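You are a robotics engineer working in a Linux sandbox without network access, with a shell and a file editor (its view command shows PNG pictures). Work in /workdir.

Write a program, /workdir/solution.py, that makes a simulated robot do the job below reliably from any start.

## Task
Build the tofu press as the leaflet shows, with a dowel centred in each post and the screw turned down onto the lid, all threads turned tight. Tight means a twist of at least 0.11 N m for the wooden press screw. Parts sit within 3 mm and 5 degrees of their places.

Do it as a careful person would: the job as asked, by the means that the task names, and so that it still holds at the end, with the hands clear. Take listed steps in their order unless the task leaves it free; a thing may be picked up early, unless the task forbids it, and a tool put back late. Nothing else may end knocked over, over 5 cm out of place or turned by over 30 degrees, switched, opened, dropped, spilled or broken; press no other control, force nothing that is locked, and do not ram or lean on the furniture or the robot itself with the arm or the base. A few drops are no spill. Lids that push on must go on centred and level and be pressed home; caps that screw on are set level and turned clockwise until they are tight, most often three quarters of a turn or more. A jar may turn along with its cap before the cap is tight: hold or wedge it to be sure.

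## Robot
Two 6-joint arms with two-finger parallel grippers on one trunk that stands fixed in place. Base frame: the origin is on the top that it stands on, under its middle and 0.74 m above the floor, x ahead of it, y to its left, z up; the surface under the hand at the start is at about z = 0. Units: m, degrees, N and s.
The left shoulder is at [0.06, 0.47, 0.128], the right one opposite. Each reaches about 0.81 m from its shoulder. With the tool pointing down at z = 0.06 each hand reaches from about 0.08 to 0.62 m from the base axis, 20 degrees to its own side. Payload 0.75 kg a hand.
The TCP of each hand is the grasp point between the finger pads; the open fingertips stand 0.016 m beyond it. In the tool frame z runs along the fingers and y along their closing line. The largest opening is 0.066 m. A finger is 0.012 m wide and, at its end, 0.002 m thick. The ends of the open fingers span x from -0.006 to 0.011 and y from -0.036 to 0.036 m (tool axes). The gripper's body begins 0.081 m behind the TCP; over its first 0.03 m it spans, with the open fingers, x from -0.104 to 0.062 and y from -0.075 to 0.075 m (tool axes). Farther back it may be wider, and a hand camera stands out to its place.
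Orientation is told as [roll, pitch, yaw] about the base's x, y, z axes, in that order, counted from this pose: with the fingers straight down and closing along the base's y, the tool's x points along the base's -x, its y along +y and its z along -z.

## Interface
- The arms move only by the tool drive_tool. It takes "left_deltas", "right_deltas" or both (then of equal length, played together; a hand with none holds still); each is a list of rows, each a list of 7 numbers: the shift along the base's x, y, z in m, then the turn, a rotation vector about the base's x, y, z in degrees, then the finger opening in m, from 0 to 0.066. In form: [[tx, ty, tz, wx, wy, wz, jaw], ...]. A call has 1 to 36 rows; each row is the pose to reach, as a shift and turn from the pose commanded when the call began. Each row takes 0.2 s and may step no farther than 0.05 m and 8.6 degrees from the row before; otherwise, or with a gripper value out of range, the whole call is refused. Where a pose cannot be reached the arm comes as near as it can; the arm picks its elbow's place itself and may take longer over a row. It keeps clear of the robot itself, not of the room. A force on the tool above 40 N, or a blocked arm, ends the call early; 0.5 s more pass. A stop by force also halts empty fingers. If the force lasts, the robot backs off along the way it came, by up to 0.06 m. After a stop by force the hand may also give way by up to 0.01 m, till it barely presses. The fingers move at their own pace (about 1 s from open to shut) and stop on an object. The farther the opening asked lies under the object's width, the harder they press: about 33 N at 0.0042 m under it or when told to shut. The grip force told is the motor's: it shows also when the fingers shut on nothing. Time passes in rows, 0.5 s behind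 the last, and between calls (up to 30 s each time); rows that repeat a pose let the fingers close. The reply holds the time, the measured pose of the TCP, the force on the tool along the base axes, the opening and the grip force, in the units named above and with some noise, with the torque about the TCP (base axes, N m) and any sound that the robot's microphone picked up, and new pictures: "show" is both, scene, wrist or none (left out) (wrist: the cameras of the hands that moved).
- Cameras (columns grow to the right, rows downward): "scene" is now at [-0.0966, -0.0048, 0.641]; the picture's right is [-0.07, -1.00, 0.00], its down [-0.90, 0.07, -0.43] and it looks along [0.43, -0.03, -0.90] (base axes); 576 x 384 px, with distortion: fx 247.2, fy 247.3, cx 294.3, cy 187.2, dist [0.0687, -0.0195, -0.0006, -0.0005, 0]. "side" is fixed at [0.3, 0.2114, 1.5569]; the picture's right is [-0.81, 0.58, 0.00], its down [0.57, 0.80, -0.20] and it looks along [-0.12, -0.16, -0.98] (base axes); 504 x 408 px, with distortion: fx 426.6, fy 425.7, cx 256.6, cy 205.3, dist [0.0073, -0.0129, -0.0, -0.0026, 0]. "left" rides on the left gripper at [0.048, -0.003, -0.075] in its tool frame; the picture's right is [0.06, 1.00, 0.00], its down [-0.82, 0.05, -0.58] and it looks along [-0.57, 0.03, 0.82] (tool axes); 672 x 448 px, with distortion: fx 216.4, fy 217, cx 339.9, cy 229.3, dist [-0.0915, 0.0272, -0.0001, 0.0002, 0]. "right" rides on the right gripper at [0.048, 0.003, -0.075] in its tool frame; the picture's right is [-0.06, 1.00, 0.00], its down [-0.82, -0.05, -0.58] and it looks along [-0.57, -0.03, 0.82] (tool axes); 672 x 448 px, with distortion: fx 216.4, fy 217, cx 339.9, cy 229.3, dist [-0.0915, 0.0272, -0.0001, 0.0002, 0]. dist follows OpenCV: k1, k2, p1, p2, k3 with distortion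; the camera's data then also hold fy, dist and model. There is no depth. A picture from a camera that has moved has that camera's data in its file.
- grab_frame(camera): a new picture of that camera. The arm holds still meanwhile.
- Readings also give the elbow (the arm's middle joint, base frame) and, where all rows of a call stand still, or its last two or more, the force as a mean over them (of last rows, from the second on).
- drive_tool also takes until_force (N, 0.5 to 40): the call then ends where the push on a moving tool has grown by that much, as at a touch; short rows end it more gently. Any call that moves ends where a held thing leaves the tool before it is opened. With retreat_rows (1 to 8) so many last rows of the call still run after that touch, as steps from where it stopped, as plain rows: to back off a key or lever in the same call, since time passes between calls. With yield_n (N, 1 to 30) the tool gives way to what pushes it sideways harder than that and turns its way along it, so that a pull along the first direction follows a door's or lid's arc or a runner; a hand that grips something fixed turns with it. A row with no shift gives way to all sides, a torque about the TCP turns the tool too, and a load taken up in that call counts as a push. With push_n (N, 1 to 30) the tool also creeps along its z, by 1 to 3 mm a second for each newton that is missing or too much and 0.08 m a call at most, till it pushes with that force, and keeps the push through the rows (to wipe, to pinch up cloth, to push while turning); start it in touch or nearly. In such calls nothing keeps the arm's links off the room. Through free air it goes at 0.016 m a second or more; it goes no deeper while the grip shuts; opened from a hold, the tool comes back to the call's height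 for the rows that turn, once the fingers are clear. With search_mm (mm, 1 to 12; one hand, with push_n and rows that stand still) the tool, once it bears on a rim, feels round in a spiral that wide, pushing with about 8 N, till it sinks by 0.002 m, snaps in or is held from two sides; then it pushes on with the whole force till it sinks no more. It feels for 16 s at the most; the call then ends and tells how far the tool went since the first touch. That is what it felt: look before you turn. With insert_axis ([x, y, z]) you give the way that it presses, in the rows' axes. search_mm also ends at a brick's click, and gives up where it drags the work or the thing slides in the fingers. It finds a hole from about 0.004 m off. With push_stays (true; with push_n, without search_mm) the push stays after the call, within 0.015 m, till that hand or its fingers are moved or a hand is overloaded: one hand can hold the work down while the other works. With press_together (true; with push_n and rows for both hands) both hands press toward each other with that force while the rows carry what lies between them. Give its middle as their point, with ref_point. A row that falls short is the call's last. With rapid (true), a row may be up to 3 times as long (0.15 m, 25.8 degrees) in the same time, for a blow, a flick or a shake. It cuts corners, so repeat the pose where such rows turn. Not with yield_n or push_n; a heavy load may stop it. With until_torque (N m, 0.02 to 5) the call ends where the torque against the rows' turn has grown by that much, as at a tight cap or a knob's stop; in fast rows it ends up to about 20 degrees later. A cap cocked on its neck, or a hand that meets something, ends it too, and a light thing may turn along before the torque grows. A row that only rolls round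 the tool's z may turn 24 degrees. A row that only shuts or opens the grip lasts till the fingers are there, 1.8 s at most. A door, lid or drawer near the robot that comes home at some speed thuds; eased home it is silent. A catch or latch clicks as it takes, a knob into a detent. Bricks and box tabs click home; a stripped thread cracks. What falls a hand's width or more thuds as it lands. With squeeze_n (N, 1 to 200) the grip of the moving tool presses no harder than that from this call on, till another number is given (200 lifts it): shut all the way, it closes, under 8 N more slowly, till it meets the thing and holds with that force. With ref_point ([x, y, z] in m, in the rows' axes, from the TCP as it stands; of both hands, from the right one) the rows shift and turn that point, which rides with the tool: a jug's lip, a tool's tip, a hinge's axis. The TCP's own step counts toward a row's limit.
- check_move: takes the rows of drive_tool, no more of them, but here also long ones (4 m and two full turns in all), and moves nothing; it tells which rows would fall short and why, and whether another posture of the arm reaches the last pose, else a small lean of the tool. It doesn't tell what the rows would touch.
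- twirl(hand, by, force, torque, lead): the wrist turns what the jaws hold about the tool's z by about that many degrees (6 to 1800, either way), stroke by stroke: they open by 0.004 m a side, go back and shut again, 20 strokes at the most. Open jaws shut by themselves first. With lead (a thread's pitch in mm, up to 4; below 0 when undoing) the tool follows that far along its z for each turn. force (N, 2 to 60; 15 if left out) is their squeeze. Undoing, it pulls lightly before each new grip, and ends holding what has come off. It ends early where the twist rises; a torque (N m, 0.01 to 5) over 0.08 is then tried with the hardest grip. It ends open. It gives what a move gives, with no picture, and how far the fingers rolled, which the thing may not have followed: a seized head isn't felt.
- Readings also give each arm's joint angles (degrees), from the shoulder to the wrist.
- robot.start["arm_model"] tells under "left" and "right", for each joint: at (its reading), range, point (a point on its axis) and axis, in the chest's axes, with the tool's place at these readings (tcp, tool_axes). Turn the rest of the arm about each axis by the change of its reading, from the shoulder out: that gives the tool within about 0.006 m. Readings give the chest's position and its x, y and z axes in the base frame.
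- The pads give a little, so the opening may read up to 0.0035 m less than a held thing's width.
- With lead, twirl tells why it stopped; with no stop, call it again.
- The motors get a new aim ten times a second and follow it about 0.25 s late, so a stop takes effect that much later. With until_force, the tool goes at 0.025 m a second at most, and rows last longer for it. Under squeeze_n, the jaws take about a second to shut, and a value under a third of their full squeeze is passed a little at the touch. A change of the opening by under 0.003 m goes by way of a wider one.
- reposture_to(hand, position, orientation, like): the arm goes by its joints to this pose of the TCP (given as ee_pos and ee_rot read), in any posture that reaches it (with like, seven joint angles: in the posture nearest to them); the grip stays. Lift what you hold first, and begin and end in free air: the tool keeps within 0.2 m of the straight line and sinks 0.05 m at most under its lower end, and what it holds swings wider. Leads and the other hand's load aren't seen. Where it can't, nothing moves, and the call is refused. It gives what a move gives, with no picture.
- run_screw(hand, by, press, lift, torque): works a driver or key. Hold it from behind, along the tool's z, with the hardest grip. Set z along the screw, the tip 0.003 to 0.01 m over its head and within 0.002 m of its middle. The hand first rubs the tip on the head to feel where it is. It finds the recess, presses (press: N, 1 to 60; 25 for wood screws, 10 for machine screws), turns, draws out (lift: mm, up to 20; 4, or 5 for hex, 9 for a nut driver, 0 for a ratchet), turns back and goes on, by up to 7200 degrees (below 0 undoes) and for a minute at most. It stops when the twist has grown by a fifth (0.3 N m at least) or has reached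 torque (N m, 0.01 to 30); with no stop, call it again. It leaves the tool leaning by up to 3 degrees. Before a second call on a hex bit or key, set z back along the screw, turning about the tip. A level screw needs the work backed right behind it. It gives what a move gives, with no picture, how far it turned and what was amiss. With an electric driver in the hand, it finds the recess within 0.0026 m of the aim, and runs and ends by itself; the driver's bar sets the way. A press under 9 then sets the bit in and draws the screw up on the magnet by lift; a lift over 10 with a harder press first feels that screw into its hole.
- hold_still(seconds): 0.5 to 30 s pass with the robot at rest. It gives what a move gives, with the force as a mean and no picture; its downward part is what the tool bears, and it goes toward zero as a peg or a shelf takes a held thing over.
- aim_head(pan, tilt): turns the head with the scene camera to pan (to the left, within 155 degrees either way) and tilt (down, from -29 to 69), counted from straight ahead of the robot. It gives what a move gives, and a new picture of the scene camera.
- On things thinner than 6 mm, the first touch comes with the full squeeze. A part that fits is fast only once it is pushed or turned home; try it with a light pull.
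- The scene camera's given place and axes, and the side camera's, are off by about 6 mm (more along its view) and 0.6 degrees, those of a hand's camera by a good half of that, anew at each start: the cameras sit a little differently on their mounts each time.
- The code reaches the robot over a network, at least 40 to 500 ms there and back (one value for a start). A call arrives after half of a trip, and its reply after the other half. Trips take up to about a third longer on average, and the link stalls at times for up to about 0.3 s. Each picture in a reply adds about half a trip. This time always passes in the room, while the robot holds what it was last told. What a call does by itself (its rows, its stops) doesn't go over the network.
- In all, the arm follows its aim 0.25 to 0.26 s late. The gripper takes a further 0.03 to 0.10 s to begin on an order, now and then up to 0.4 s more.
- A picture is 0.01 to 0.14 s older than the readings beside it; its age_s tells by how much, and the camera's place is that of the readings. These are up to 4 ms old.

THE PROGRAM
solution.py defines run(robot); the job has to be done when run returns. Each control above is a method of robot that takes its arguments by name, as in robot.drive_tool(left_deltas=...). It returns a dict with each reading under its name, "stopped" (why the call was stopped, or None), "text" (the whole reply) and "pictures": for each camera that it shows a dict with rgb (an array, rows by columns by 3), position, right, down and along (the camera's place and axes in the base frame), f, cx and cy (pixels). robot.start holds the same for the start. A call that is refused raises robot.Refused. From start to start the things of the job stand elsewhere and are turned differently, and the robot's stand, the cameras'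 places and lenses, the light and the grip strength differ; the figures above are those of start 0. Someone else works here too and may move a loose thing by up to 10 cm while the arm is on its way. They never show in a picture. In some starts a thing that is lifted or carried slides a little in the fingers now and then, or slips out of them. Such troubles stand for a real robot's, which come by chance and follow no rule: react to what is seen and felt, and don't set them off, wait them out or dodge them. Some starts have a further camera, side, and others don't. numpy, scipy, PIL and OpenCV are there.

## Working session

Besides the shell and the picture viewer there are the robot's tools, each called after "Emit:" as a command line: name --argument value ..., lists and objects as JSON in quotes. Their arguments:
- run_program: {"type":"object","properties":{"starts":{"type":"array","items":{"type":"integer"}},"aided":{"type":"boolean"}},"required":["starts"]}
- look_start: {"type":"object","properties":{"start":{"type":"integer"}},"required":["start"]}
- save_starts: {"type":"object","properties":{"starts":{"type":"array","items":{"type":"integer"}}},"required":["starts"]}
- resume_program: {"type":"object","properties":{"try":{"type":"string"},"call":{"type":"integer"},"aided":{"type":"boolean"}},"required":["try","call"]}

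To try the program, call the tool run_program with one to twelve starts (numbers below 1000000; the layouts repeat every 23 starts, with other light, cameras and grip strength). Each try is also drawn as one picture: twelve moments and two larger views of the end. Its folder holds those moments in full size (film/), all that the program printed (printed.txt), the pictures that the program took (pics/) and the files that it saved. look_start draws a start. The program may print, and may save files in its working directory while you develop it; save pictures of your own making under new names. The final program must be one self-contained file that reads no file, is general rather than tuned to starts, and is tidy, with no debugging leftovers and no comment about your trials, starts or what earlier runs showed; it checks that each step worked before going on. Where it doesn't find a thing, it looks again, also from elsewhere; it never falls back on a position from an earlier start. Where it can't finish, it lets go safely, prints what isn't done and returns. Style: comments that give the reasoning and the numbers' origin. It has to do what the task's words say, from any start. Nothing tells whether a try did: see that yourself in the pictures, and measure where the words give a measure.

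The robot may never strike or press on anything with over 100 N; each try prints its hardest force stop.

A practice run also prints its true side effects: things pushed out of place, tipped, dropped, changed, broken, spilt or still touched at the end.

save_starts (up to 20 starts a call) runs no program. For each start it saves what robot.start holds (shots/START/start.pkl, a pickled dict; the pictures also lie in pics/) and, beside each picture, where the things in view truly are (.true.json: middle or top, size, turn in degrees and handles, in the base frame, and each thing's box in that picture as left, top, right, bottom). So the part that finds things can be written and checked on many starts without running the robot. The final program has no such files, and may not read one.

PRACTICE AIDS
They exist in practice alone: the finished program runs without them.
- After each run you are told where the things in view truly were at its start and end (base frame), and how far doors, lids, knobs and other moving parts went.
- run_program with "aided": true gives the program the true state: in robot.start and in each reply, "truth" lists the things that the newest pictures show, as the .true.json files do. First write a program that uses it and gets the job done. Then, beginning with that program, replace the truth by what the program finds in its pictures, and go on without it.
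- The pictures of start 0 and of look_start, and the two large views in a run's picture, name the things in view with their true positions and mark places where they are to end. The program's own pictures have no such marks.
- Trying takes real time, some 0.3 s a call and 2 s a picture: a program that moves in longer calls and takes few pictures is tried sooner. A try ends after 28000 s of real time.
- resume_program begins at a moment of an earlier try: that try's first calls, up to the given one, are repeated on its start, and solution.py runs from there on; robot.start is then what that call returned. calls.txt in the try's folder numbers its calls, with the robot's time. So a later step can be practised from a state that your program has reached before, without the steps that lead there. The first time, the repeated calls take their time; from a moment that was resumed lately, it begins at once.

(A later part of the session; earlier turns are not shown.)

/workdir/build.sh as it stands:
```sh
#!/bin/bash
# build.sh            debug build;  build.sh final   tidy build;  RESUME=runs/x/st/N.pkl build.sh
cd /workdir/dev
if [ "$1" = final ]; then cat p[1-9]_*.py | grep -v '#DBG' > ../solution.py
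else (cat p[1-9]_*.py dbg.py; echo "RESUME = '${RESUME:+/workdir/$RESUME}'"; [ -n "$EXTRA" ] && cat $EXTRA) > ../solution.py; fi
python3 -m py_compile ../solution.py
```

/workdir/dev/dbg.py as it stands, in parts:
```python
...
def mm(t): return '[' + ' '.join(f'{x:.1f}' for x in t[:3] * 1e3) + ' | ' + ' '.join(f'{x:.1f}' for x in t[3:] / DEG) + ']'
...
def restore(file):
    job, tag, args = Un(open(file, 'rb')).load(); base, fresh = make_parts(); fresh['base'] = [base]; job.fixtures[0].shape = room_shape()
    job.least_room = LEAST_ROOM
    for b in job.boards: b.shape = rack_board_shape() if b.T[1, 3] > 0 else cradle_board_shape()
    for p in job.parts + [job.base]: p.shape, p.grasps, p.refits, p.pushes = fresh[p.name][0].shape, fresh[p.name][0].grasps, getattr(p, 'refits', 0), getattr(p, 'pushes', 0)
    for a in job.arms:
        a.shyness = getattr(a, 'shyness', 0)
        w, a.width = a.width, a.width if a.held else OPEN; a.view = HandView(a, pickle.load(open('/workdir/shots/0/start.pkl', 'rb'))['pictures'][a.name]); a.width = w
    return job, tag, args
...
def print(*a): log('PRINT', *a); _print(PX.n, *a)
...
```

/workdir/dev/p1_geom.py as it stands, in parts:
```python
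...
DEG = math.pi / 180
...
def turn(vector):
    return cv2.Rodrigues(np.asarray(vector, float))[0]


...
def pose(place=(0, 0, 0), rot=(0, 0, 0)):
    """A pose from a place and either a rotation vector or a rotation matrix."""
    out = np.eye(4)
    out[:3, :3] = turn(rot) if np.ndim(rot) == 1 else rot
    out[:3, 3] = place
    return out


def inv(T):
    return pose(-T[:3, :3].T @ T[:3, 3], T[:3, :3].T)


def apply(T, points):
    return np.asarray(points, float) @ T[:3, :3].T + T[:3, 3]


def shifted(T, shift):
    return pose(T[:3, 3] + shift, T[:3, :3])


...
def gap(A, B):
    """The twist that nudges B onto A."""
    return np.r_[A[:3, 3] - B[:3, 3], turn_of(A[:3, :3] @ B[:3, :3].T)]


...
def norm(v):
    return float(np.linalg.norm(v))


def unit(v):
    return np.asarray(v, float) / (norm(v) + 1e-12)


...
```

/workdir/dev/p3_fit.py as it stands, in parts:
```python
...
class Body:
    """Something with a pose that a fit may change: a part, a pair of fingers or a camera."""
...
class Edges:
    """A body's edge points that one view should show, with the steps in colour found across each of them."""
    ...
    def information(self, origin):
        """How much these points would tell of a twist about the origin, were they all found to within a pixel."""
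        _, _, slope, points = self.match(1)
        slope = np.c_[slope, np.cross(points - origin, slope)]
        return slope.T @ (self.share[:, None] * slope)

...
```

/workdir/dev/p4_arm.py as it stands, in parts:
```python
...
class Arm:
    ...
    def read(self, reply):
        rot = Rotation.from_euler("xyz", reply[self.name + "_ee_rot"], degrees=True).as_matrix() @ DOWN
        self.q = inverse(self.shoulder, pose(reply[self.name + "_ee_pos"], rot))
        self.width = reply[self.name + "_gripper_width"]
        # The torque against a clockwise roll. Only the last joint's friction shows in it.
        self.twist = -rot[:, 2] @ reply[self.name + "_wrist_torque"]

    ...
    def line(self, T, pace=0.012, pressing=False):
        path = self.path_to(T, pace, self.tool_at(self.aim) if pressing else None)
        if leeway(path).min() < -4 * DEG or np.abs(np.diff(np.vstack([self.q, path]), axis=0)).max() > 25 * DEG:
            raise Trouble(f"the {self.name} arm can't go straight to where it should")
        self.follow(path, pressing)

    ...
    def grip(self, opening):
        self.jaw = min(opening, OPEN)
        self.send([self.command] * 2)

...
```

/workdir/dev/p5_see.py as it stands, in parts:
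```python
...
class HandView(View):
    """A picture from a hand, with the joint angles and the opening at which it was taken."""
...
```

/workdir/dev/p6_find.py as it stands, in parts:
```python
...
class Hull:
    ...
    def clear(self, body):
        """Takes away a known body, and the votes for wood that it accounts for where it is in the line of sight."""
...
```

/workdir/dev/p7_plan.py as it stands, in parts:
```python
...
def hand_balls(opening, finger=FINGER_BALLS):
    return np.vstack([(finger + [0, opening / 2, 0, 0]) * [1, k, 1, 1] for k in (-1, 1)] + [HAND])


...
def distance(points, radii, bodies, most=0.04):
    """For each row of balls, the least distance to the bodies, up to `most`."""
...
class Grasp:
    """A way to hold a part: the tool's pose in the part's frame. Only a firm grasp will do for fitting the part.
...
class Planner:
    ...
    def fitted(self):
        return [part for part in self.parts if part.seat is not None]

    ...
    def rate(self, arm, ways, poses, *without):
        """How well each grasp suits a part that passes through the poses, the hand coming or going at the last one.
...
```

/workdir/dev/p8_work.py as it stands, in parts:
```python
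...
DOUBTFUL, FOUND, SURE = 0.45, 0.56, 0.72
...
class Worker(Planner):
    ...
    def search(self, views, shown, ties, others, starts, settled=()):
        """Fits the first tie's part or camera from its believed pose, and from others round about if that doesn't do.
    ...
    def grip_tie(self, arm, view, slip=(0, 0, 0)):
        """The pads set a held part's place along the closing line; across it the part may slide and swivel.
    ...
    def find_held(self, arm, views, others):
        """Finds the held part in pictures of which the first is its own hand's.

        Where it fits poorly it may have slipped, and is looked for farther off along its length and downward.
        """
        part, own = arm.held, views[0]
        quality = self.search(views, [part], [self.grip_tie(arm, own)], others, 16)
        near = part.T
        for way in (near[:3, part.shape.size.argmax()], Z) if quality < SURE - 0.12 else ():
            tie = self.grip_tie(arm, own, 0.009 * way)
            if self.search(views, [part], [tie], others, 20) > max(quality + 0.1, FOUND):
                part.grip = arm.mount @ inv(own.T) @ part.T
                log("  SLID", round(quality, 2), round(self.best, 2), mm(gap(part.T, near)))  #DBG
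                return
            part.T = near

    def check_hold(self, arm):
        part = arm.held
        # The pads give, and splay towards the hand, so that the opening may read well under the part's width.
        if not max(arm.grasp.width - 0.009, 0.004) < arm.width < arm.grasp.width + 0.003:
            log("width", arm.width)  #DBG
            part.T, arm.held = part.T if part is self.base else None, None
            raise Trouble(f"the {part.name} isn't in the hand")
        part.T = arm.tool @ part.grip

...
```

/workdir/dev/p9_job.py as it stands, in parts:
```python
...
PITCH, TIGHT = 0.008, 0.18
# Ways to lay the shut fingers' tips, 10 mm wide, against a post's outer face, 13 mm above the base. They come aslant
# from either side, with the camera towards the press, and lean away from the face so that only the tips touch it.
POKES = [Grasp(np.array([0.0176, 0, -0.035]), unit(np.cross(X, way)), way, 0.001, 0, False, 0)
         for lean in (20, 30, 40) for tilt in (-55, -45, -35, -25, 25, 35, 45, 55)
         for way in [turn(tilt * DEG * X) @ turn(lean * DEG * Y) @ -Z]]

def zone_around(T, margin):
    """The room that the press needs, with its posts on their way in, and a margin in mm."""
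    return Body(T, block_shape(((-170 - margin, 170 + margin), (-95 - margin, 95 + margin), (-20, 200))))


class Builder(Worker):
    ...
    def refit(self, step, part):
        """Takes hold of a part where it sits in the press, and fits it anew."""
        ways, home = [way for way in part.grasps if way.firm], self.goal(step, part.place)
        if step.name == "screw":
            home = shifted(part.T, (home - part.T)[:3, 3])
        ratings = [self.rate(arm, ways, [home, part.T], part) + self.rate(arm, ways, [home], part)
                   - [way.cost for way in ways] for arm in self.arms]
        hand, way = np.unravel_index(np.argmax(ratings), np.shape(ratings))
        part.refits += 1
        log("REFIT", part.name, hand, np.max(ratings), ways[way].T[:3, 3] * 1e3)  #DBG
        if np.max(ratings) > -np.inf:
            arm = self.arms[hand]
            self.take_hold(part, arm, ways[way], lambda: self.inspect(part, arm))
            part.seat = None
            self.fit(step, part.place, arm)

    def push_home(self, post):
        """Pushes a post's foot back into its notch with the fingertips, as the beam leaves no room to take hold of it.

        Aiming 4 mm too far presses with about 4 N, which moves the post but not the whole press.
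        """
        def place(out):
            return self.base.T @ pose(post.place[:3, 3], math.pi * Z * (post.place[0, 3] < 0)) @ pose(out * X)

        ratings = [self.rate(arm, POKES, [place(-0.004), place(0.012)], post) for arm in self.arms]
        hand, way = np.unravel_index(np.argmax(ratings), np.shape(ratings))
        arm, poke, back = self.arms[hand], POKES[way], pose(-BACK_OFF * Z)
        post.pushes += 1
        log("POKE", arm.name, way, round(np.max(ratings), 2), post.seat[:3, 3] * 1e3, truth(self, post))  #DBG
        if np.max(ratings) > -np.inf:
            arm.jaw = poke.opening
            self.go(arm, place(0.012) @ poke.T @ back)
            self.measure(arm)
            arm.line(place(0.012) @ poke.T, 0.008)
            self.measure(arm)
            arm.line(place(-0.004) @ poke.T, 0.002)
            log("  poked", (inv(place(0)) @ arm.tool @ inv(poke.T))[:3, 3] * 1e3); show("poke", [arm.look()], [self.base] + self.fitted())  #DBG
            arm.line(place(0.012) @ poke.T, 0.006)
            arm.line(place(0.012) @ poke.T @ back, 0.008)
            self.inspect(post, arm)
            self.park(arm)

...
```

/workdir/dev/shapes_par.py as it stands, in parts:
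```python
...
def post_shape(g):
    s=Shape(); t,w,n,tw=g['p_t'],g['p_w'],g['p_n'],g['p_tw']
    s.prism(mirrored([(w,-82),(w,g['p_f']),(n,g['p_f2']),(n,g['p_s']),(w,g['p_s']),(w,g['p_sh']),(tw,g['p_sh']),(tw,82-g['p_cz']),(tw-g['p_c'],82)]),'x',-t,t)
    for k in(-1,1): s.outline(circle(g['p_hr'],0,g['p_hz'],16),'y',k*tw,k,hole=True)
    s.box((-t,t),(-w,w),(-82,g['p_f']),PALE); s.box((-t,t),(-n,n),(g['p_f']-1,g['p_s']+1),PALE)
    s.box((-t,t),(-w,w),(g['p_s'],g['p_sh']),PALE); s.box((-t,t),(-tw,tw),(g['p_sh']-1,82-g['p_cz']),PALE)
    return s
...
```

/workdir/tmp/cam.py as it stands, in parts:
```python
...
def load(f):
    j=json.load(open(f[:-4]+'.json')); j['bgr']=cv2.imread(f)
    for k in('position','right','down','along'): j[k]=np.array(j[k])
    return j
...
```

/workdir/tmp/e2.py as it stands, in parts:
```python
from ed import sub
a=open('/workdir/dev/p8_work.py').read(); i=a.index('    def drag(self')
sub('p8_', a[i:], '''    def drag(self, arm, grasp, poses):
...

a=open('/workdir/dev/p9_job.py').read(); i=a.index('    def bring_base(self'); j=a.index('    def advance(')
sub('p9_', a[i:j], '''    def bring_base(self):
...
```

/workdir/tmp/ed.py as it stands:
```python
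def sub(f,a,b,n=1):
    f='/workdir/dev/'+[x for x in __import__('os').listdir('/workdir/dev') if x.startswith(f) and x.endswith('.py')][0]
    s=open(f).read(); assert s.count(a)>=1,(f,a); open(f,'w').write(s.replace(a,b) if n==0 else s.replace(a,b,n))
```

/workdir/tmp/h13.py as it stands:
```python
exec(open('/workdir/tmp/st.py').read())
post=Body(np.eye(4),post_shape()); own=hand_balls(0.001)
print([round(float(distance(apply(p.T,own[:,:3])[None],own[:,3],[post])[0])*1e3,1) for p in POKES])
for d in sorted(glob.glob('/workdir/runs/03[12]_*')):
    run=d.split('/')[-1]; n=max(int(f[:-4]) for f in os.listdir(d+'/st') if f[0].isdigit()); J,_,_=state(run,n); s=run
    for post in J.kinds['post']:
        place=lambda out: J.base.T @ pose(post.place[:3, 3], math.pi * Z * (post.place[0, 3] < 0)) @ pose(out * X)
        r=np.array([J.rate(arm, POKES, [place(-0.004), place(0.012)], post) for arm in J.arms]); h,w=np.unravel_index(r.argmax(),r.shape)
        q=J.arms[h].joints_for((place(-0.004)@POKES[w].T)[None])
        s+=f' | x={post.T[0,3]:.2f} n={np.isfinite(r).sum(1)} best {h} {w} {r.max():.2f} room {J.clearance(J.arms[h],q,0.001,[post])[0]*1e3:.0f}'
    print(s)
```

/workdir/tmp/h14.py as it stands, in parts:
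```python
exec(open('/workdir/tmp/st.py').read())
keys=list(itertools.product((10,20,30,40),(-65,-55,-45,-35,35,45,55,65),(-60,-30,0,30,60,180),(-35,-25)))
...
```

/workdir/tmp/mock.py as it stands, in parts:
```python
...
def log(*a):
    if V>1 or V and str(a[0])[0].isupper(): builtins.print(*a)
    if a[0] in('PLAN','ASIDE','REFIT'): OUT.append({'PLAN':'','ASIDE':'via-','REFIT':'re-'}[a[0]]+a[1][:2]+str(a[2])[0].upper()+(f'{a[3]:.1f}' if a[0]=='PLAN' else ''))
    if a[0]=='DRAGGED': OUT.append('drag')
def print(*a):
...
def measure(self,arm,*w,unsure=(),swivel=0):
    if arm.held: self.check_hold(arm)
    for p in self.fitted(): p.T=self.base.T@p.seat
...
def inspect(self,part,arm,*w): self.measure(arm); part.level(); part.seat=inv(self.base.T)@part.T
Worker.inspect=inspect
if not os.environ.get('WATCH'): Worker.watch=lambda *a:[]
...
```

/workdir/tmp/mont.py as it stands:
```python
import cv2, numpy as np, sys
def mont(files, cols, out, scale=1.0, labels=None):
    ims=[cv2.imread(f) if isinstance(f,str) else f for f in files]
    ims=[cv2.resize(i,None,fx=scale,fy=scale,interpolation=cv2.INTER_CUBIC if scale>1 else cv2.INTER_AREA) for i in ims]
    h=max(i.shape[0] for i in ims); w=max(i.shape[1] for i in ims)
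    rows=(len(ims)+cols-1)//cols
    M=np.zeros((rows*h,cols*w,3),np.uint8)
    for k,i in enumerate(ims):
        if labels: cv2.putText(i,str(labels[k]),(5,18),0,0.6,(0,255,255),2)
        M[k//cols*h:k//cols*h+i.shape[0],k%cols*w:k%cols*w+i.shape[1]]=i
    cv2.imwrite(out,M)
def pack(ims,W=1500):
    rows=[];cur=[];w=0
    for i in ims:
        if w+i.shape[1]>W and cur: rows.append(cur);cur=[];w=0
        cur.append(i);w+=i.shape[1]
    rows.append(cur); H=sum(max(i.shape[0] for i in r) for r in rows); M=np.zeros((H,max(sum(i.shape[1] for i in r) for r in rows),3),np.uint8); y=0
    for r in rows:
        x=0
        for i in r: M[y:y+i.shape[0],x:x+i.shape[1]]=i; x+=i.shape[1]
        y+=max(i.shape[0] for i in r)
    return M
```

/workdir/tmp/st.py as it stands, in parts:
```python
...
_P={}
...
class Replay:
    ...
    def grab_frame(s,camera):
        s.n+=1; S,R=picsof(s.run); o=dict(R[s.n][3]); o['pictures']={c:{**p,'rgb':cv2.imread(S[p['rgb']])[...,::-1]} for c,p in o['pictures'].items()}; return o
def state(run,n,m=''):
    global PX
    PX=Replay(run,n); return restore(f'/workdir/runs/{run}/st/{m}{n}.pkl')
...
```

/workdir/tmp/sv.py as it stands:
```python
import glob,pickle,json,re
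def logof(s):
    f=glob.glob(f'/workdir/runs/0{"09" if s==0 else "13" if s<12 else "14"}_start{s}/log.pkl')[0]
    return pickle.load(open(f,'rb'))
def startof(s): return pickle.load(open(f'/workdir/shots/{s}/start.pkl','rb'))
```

```bash
cd /workdir/tmp && sed -n 1,45p ../dev/p5_see.py && cat > h15.py <<'EOF'
exec(open('/workdir/tmp/st.py').read())
keys=list(itertools.product((20,30),(-65,-55,-45),(-60,-30,0,30,60)))
def mk(lean,tilt,roll):
    way=turn(tilt*DEG*X)@turn(lean*DEG*Y)@-Z
    return Grasp(np.array([0.0165,-0.005*np.sign(tilt),-0.025]),turn(way*roll*DEG)@unit(np.cross(X,way)),way,0.001,0,False,0)
own=hand_balls(0.001); pb=Body(np.eye(4),post_shape())
J,_,_=state('032_start122',max(int(f[:-4]) for f in os.listdir('/workdir/runs/032_start122/st') if f[0].isdigit()))
post=min(J.kinds['post'],key=lambda p:p.T[0,3]); arm=J.arms[1]; arm.width=0.001
view=HandView(arm, pickle.load(open('/workdir/shots/0/start.pkl', 'rb'))['pictures'][arm.name]); press=[J.base]+J.fitted()
place=lambda out: J.base.T @ pose(post.place[:3, 3], math.pi * Z * (post.place[0, 3] < 0)) @ pose(out * X)
for k in keys:
    p=mk(*k); s=f'{k} gap {distance(apply(p.T,own[1:,:3])[None][:,[0,1,2,3,4,6,7,8,9,10]],own[1:,3][[0,1,2,3,4,6,7,8,9,10]],[pb])[0]*1e3:.1f}'
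    for back in (0.06,0):
        view.T=place(0.012)@p.T@pose(-back*Z)@arm.mount
        E=[Edges(view,b,press,0) for b in press]; I=sum(e.information(post.T[:3,3]) for e in E if len(e.index))
        s+=f' | camz {view.T[2,3]*1e3:.0f} n {sum(e.share.sum() for e in E):.0f} base {E[0].share.sum():.0f} post {E[press.index(post)].share.sum():.0f} sd {np.sqrt(np.diag(np.linalg.inv(I))[:3])*1e3}'
    print(s)
EOF
timeout 100 python3 h15.py 2>&1 | tail -32 | cut -c1-200;  python3 -c "
import cv2
cv2.imwrite('a.png',cv2.resize(cv2.imread('/workdir/runs/032_start121/ov/0093_lost.jpg'),None,fx=.6,fy=.6,interpolation=cv2.INTER_AREA))"
```

```text
# ---------------------------------------------------------------- the hands' cameras

class HandView(View):
    """A picture from a hand, with the joint angles and the opening at which it was taken."""

    def __init__(self, arm, picture):
        super().__init__(picture)
        # Fits of the base from all sides show the lens to differ from its data sheet by this many pixels.
        self.centre += (-0.4, -2.0)
        self.focal -= (1.7, 1.2)
        self.arm, self.q, self.width = arm, arm.q.copy(), arm.width
        self.place()

    def place(self):
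        self.T = self.arm.tool_at(self.q) @ self.arm.mount
        mask = np.zeros(self.hidden.shape, np.uint8)
        for k, hull in itertools.product((-1, 1), FINGER_HULLS):
            corners = (np.array(hull) * 1e-3 + [0, self.width / 2, 0]) * [1, k, 1]
            a, b = np.triu_indices(len(corners), 1)
            points = (corners[a] + np.linspace(0, 1, 12)[:, None, None] * (corners[b] - corners[a])).reshape(-1, 3)
            pixels = self.project(apply(self.T @ inv(self.arm.mount), points))[0]
            cv2.fillConvexPoly(mask, cv2.convexHull(np.clip(pixels, -3000, 3000).astype(np.int32)), 1)
        mask[-8:] = 1
        self.hidden = cv2.dilate(mask, np.ones((7, 7))) > 0


class Link:
    """Ties a hand's camera to where its arm's model puts it. The model leaves out about 1 mm and 0.2 degrees."""

    def __init__(self, view):
        self.body, self.weight = view, np.diag(1 / spread(1.2, 0.22) ** 2)

    def miss(self):
        view, arm = self.body, self.body.arm
        joints = arm.true_joints(view.q) + np.vstack([np.zeros(6), 1e-5 * np.eye(6)])
        poses = forward(arm.shoulder, joints)[0] @ arm.mount
        slope = np.array([gap(T, poses[0]) for T in poses[1:]]).T / 1e-5
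        return gap(view.T, poses[0]), [(view, np.eye(6)), (arm.offsets, -slope), (arm.sag, -slope * moments(view.q))]


def find_mount(arm, views):
    """Finds where the camera sits on its hand, from the fingers' edges in its pictures."""
    bare = []
(20, -65, -60) gap -1.9 | camz 165 n 605 base 221 post 74 sd [0.07 0.08 0.07] | camz 141 n 247 base 44 post 55 sd [0.06 0.05 0.06]
(20, -65, -30) gap -0.4 | camz 152 n 487 base 203 post 98 sd [0.05 0.07 0.05] | camz 128 n 209 base 42 post 73 sd [0.04 0.07 0.04]
(20, -65, 0) gap 1.6 | camz 132 n 451 base 152 post 109 sd [0.05 0.07 0.05] | camz 109 n 226 base 48 post 51 sd [0.04 0.09 0.04]
(20, -65, 30) gap -0.4 | camz 111 n 584 base 129 post 106 sd [0.05 0.08 0.05] | camz 87 n 268 base 60 post 71 sd [0.05 0.08 0.06]
(20, -65, 60) gap -1.9 | camz 93 n 685 base 109 post 81 sd [0.06 0.08 0.06] | camz 69 n 312 base 87 post 38 sd [0.05 0.06 0.07]
(20, -55, -60) gap -1.9 | camz 184 n 561 base 183 post 67 sd [0.07 0.07 0.09] | camz 151 n 263 base 66 post 49 sd [0.05 0.05 0.07]
(20, -55, -30) gap -0.4 | camz 173 n 483 base 214 post 88 sd [0.05 0.08 0.08] | camz 141 n 228 base 50 post 70 sd [0.04 0.06 0.05]
(20, -55, 0) gap 1.6 | camz 156 n 468 base 160 post 116 sd [0.05 0.07 0.04] | camz 124 n 202 base 54 post 51 sd [0.04 0.07 0.03]
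(20, -55, 30) gap -0.4 | camz 136 n 542 base 132 post 111 sd [0.05 0.07 0.05] | camz 104 n 284 base 60 post 72 sd [0.05 0.09 0.05]
(20, -55, 60) gap -2.5 | camz 119 n 724 base 107 post 72 sd [0.07 0.08 0.06] | camz 86 n 333 base 84 post 41 sd [0.05 0.06 0.07]
(20, -45, -60) gap -1.9 | camz 199 n 552 base 138 post 66 sd [0.07 0.06 0.1 ] | camz 159 n 258 base 76 post 46 sd [0.05 0.04 0.07]
(20, -45, -30) gap -0.4 | camz 191 n 463 base 181 post 78 sd [0.06 0.07 0.11] | camz 151 n 227 base 47 post 63 sd [0.03 0.04 0.03]
(20, -45, 0) gap 1.6 | camz 177 n 440 base 144 post 127 sd [0.05 0.07 0.05] | camz 137 n 193 base 63 post 49 sd [0.04 0.06 0.03]
(20, -45, 30) gap -0.4 | camz 159 n 534 base 135 post 116 sd [0.05 0.07 0.04] | camz 119 n 269 base 59 post 74 sd [0.05 0.11 0.04]
(20, -45, 60) gap -2.9 | camz 143 n 720 base 110 post 80 sd [0.06 0.08 0.06] | camz 103 n 333 base 74 post 44 sd [0.06 0.06 0.07]
(30, -65, -60) gap 0.2 | camz 161 n 685 base 300 post 73 sd [0.09 0.08 0.07] | camz 140 n 277 base 60 post 58 sd [0.07 0.06 0.06]
(30, -65, -30) gap 1.6 | camz 150 n 527 base 223 post 98 sd [0.06 0.07 0.05] | camz 128 n 232 base 53 post 70 sd [0.04 0.06 0.04]
(30, -65, 0) gap 3.4 | camz 131 n 499 base 163 post 127 sd [0.06 0.07 0.04] | camz 109 n 334 base 90 post 86 sd [0.04 0.08 0.04]
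(30, -65, 30) gap 1.6 | camz 109 n 653 base 132 post 130 sd [0.06 0.08 0.05] | camz 87 n 365 base 92 post 71 sd [0.04 0.06 0.05]
(30, -65, 60) gap 0.2 | camz 90 n 790 base 113 post 90 sd [0.08 0.08 0.06] | camz 68 n 444 base 96 post 66 sd [0.05 0.04 0.05]
(30, -55, -60) gap 0.2 | camz 179 n 656 base 245 post 72 sd [0.09 0.07 0.08] | camz 149 n 309 base 89 post 55 sd [0.07 0.05 0.07]
(30, -55, -30) gap 1.6 | camz 171 n 481 base 200 post 88 sd [0.08 0.08 0.08] | camz 141 n 250 base 70 post 64 sd [0.05 0.05 0.04]
(30, -55, 0) gap 3.4 | camz 154 n 518 base 176 post 123 sd [0.06 0.07 0.04] | camz 124 n 312 base 104 post 83 sd [0.04 0.06 0.03]
(30, -55, 30) gap 1.6 | camz 133 n 609 base 140 post 128 sd [0.06 0.07 0.05] | camz 103 n 370 base 87 post 81 sd [0.05 0.07 0.05]
(30, -55, 60) gap 0.2 | camz 114 n 908 base 115 post 97 sd [0.07 0.08 0.06] | camz 85 n 435 base 85 post 63 sd [0.05 0.05 0.06]
(30, -45, -60) gap 0.2 | camz 193 n 607 base 171 post 71 sd [0.1  0.06 0.1 ] | camz 157 n 331 base 94 post 51 sd [0.06 0.04 0.07]
(30, -45, -30) gap 1.6 | camz 188 n 485 base 209 post 78 sd [0.08 0.07 0.09] | camz 151 n 274 base 93 post 57 sd [0.04 0.04 0.04]
(30, -45, 0) gap 3.4 | camz 174 n 475 base 166 post 120 sd [0.06 0.07 0.05] | camz 137 n 287 base 115 post 79 sd [0.04 0.06 0.04]
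(30, -45, 30) gap 1.6 | camz 156 n 578 base 150 post 124 sd [0.06 0.07 0.04] | camz 119 n 332 base 82 post 81 sd [0.06 0.07 0.04]
(30, -45, 60) gap 0.2 | camz 138 n 894 base 114 post 105 sd [0.07 0.07 0.05] | camz 101 n 398 base 75 post 61 sd [0.06 0.06 0.06]
```

View /workdir/tmp/a.png

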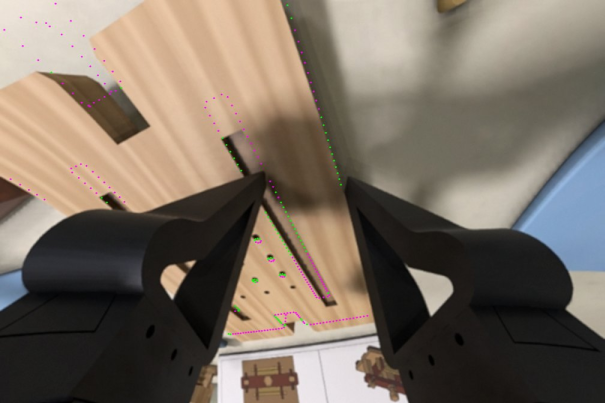

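```bash
cd /workdir/tmp && cat > e9.py <<'EOF'
from ed import sub
s=open('/workdir/dev/p9_job.py').read()
a=s.index("# Ways to lay the shut fingers"); b=s.index("def zone_around")
s=s[:a]+'''

def pokes():
    """Ways to lay the shut fingers' tips against a post's outer face, 23 mm above the base, in the post's frame.

    They come aslant from either side, with the camera towards the press, and lean so that only the tips touch.
    """
    for lean, tilt, side, roll in itertools.product((22, 30), (45, 55, 65), (-1, 1), (-55, -30, 0, 30, 55)):
        way = turn(side * tilt * DEG * X) @ turn(lean * DEG * Y) @ -Z
        closing = turn(roll * DEG * way) @ unit(np.cross(X, way))
        yield Grasp(np.array([0.0165, -0.005 * side, -0.025]), closing, way, 0.001, 0, False, 0)


'''+s[b:]
open('/workdir/dev/p9_job.py','w').write(s)
sub('p9_','''        ratings = [self.rate(arm, POKES, [place(-0.004), place(0.012)], post) for arm in self.arms]
''','''        ways = list(pokes())
        ratings = [self.rate(arm, ways, [place(-0.004), place(0.012)], post) for arm in self.arms]
''')
sub('p9_','POKES[way]','ways[way]')
sub('p9_','''            arm.line(place(0.012) @ poke.T, 0.008)
            self.measure(arm)
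''','''            arm.line(place(0.012) @ poke.T, 0.008)
''')
EOF
python3 e9.py && cd .. && ./build.sh && cd tmp && sed -i 's/^post=Body/POKES=list(pokes()); post=Body/' h13.py && timeout 200 python3 h13.py 2>&1 | tail -16 | cut -c1-200; sed -i "s/    if a\[0\]=='DRAGGED': OUT.append('drag')/    if a[0]=='DRAGGED': OUT.append('drag')\n    if a[0]=='POKE': OUT.append(f'poke{a[1][0]}{a[3]}')/" mock.py; (timeout 300 python3 mock.py 5 17 2>&1 | tail -4 | cut -c1-260) & (timeout 300 python3 mock.py 22 6 2>&1 | tail -4 | cut -c1-260); wait
```

```text
031_start108 | x=0.37 n=[21 19] best 0 10 2.00 room 17 | x=0.14 n=[ 5 21] best 1 51 1.92 room 16
031_start109 | x=0.36 n=[5 6] best 0 14 1.83 room 10 | x=0.14 n=[11 10] best 1 10 1.89 room 17
031_start110 | x=0.36 n=[18 10] best 0 10 2.00 room 16 | x=0.14 n=[ 0 24] best 1 41 2.00 room 16
031_start111 | x=0.37 n=[6 9] best 1 26 2.00 room 17 | x=0.14 n=[15 10] best 1 21 1.89 room 15
031_start112 | x=0.13 n=[ 4 20] best 1 10 1.86 room 14 | x=0.36 n=[26 24] best 0 10 2.00 room 16
031_start113 | x=0.36 n=[22 22] best 0 23 2.00 room 18 | x=0.14 n=[11 11] best 1 10 1.87 room 14
031_start114 | x=0.13 n=[ 0 20] best 1 11 1.83 room 12 | x=0.35 n=[18  1] best 0 10 2.00 room 16
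031_start115 | x=0.36 n=[25 25] best 0 10 2.00 room 16 | x=0.14 n=[10  9] best 1 10 1.72 room 13
032_start116 | x=0.37 n=[21 22] best 0 23 2.00 room 17 | x=0.14 n=[10 18] best 1 10 1.85 room 15
032_start117 | x=0.36 n=[21 25] best 0 20 2.00 room 16 | x=0.14 n=[10 12] best 1 10 1.90 room 16
032_start118 | x=0.14 n=[ 5 18] best 1 10 1.93 room 16 | x=0.36 n=[26 25] best 0 10 2.00 room 16
032_start119 | x=0.14 n=[12 10] best 0 18 1.85 room 12 | x=0.36 n=[22 24] best 0 23 2.00 room 18
032_start120 | x=0.36 n=[ 5 17] best 1 19 2.00 room 15 | x=0.14 n=[19  0] best 0 48 2.00 room 16
032_start121 | x=0.37 n=[16 25] best 1 19 2.00 room 16 | x=0.15 n=[14  5] best 0 19 1.84 room 16
032_start122 | x=0.36 n=[25 26] best 0 10 2.00 room 16 | x=0.13 n=[9 9] best 1 10 1.86 room 13
032_start134 | x=0.37 n=[ 6 10] best 1 25 2.00 room 19 | x=0.14 n=[15  9] best 1 21 1.96 room 15
  File "p9_job", line 425, in move
  File "p9_job", line 297, in push_home
  File "p4_arm", line 140, in look
AttributeError: 'Mock' object has no ['l:pokel1.79:-5'] foot 5 761s cpu 36
  File "p9_job", line 425, in move
  File "p9_job", line 297, in push_home
  File "p4_arm", line 140, in look
AttributeError: 'Mock' object has no  ['l:pokel2.0:-5']  793s cpu 39
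```

```bash
cd /workdir/tmp && sed -i 's/^Worker.inspect=inspect/Worker.inspect=inspect; Arm.look=lambda s:None/' mock.py && cat > h16.py <<'EOF'
exec(open('/workdir/tmp/st.py').read())
LOG=[]
def log(*a): LOG.append(' '.join(map(str,a)))
def show(*a): pass
res={}
for run in ('032_start116','032_start119','032_start122'):
    L=open(f'/workdir/runs/{run}/log.txt').read().splitlines(); ms=sorted(int(os.path.basename(x)[1:-4]) for x in glob.glob(f'/workdir/runs/{run}/st/m*.pkl'))
    for l in L:
        if 'MARK carried' in l:
            n=int(l.split()[0]); m=min(x for x in ms if x>=n)
            J,name,a=state(run,m,'m'); J.measure(*a); ref=a[0].held.grip
            for d in (-0.013,0.008):
                J,name,a=state(run,m,'m'); p=a[0].held; ax=np.eye(3)[p.shape.size.argmax()] if d>0 or p.name=='post' else Z
                sh=(p.grip[:3,:3]@ax*d)*(1,0,1); p.grip=shifted(p.grip,-sh)
                try: J.measure(*a); e=round(norm((p.grip-ref)[:3,3])*1e3,1)
                except Trouble as t: e='T'
                res.setdefault((p.name,d),[]).append(e)
    _P.clear()
for k,v in res.items(): print(k,*v)
EOF
(timeout 300 python3 mock.py 5 22 2>&1 | tail -4 | cut -c1-260) & (timeout 560 python3 h16.py 2>&1 | tail -16 | cut -c1-200); wait
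```

```text
5:0 via-poR via-beR drag loL4.9 loL4.7 shL4.8 shL4.7 liL4.7 poR4.8 poR4.3 beR4.6 doR3.8 re-do1 doR3.5 re-do1 scR4.5 pokel2.0 poker1.9 OK ['l:pokel2.0:-2', 'l:pokel2.0:-5', 'r:poker1.9:-3', 'r:poker1.9:-5']  872s cpu 55
22:0 via-beR drag loL4.9 loL4.7 shL4.7 shL4.7 liL4.7 poR4.7 via-poR poR4.7 beR4.6 doR3.8 re-do1 doR3.3 re-do1 via-scR scL4.7 pokel2.0 poker2.0 OK ['l:pokel2.0:-2', 'l:pokel2.0:-5', 'r:poker2.0:-2', 'r:poker2.0:-4'] foot 9 922s cpu 62
('long side', -0.013) 0.1 0.0 0.7 0.0 0.1 0.1
('long side', 0.008) 0.0 1.1 0.7 0.9 0.0 0.0
('short side', -0.013) 0.1 0.1 0.1 0.1 0.1 20.4
('short side', 0.008) 0.1 0.1 0.1 0.2 0.0 0.0
('lid', -0.013) 0.1 0.1 0.0
('lid', 0.008) 0.0 0.0 0.0
('post', -0.013) 0.1 0.0 0.1 0.0 0.1 0.1
('post', 0.008) 0.0 0.0 0.1 0.0 0.1 0.1
('beam', -0.013) 1.3 0.0 0.1
('beam', 0.008) 1.3 1.4 0.0
('dowel', -0.013) 0.3 0.3 1.4 0.2 0.2 0.3
('dowel', 0.008) 0.1 0.1 0.0 0.1 0.1 0.2
('screw', -0.013) 0.2 0.1 0.1
('screw', 0.008) 0.0 0.1 0.0
```

```bash
cd /workdir/tmp && cat > e9.py <<'EOF'
s=open('/workdir/dev/p8_work.py').read()
a=s.index("        near = part.T\n"); b=s.index("    def check_hold")
s=s[:a]+'''        if quality > FOUND + 0.04:
            return
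        near, found = part.T, []
        for way in (Z, near[:3, part.shape.size.argmax()]):
            found.append((self.search(views, [part], [self.grip_tie(arm, own, 0.009 * way)], others, 20), part.T))
            part.T = near
        merit, T = max(found, key=lambda pair: pair[0])
        if merit > max(quality + 0.1, FOUND + 0.04):
            part.T, part.grip = T, arm.mount @ inv(own.T) @ T
            log("  SLID", round(quality, 2), round(merit, 2), mm(gap(part.T, near)))  #DBG

'''+s[b:]
open('/workdir/dev/p8_work.py','w').write(s)
EOF
python3 e9.py && cd .. && ./build.sh && cd tmp && timeout 560 python3 h16.py 2>&1 | tail -16 | cut -c1-200
```

```text
('long side', -0.013) 0.1 0.0 0.7 0.0 0.1 0.1
('long side', 0.008) 0.0 1.1 0.7 0.9 0.0 0.0
('short side', -0.013) 0.1 0.1 0.1 0.1 0.1 0.0
('short side', 0.008) 0.1 0.1 0.1 0.2 0.0 0.0
('lid', -0.013) 0.1 0.1 0.0
('lid', 0.008) 0.0 0.0 0.0
('post', -0.013) 0.1 0.0 0.1 0.0 0.1 0.1
('post', 0.008) 0.0 0.0 0.1 0.0 0.1 0.1
('beam', -0.013) 1.3 0.0 0.1
('beam', 0.008) 1.3 1.4 0.0
('dowel', -0.013) 0.3 0.3 1.4 0.2 0.2 0.3
('dowel', 0.008) 0.1 0.1 0.0 0.1 0.1 0.2
('screw', -0.013) 0.2 0.1 0.1
('screw', 0.008) 0.0 0.1 0.0
```

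```bash
cd /workdir; ls; wc -l dev/*.py solution.py
```

```text
__pycache__
build.sh
dev
dev_bak_024
dev_bak_025
dev_bak_027
dev_bak_028
dev_bak_029
dev_bak_031
dev_bak_032
dev_bak_033
pics
runs
shots
solution.py
start0
tmp
ALWAYS pipe offline scripts through 2>&1 | tail -N (a recursion traceback once ate 25k tokens)
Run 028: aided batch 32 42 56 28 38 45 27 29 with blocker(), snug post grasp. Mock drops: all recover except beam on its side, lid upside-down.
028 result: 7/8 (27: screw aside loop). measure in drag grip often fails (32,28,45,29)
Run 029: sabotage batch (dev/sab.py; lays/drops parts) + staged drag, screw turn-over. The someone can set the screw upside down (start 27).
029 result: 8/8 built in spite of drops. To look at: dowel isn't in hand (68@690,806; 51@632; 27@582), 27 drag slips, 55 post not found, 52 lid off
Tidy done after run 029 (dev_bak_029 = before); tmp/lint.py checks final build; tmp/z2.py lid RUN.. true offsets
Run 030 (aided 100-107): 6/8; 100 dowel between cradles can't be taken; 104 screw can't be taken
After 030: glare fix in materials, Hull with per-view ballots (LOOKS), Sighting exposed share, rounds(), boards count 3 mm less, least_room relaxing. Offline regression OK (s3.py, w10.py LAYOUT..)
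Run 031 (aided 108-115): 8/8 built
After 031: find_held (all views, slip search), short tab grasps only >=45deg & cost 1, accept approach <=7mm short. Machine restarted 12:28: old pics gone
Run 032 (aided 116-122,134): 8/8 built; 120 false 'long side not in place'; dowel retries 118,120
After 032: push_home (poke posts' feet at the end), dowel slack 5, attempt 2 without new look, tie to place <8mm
    98 dev/dbg.py
     1 dev/flag.py
    53 dev/k0.py
    29 dev/k1.py
   169 dev/p1_geom.py
   183 dev/p2_parts.py
   212 dev/p3_fit.py
   245 dev/p4_arm.py
   133 dev/p5_see.py
   304 dev/p6_find.py
   411 dev/p7_plan.py
   498 dev/p8_work.py
   492 dev/p9_job.py
    29 dev/sab.py
    89 dev/shapes_par.py
    29 dev/x0.py
    53 dev/x1.py
    23 dev/x10.py
    39 dev/x11.py
    14 dev/x2.py
    16 dev/x3.py
    36 dev/x4.py
    36 dev/x5.py
    27 dev/x6.py
    14 dev/x7.py
    44 dev/x8.py
     3 dev/x9.py
  2746 solution.py
  6026 total
```

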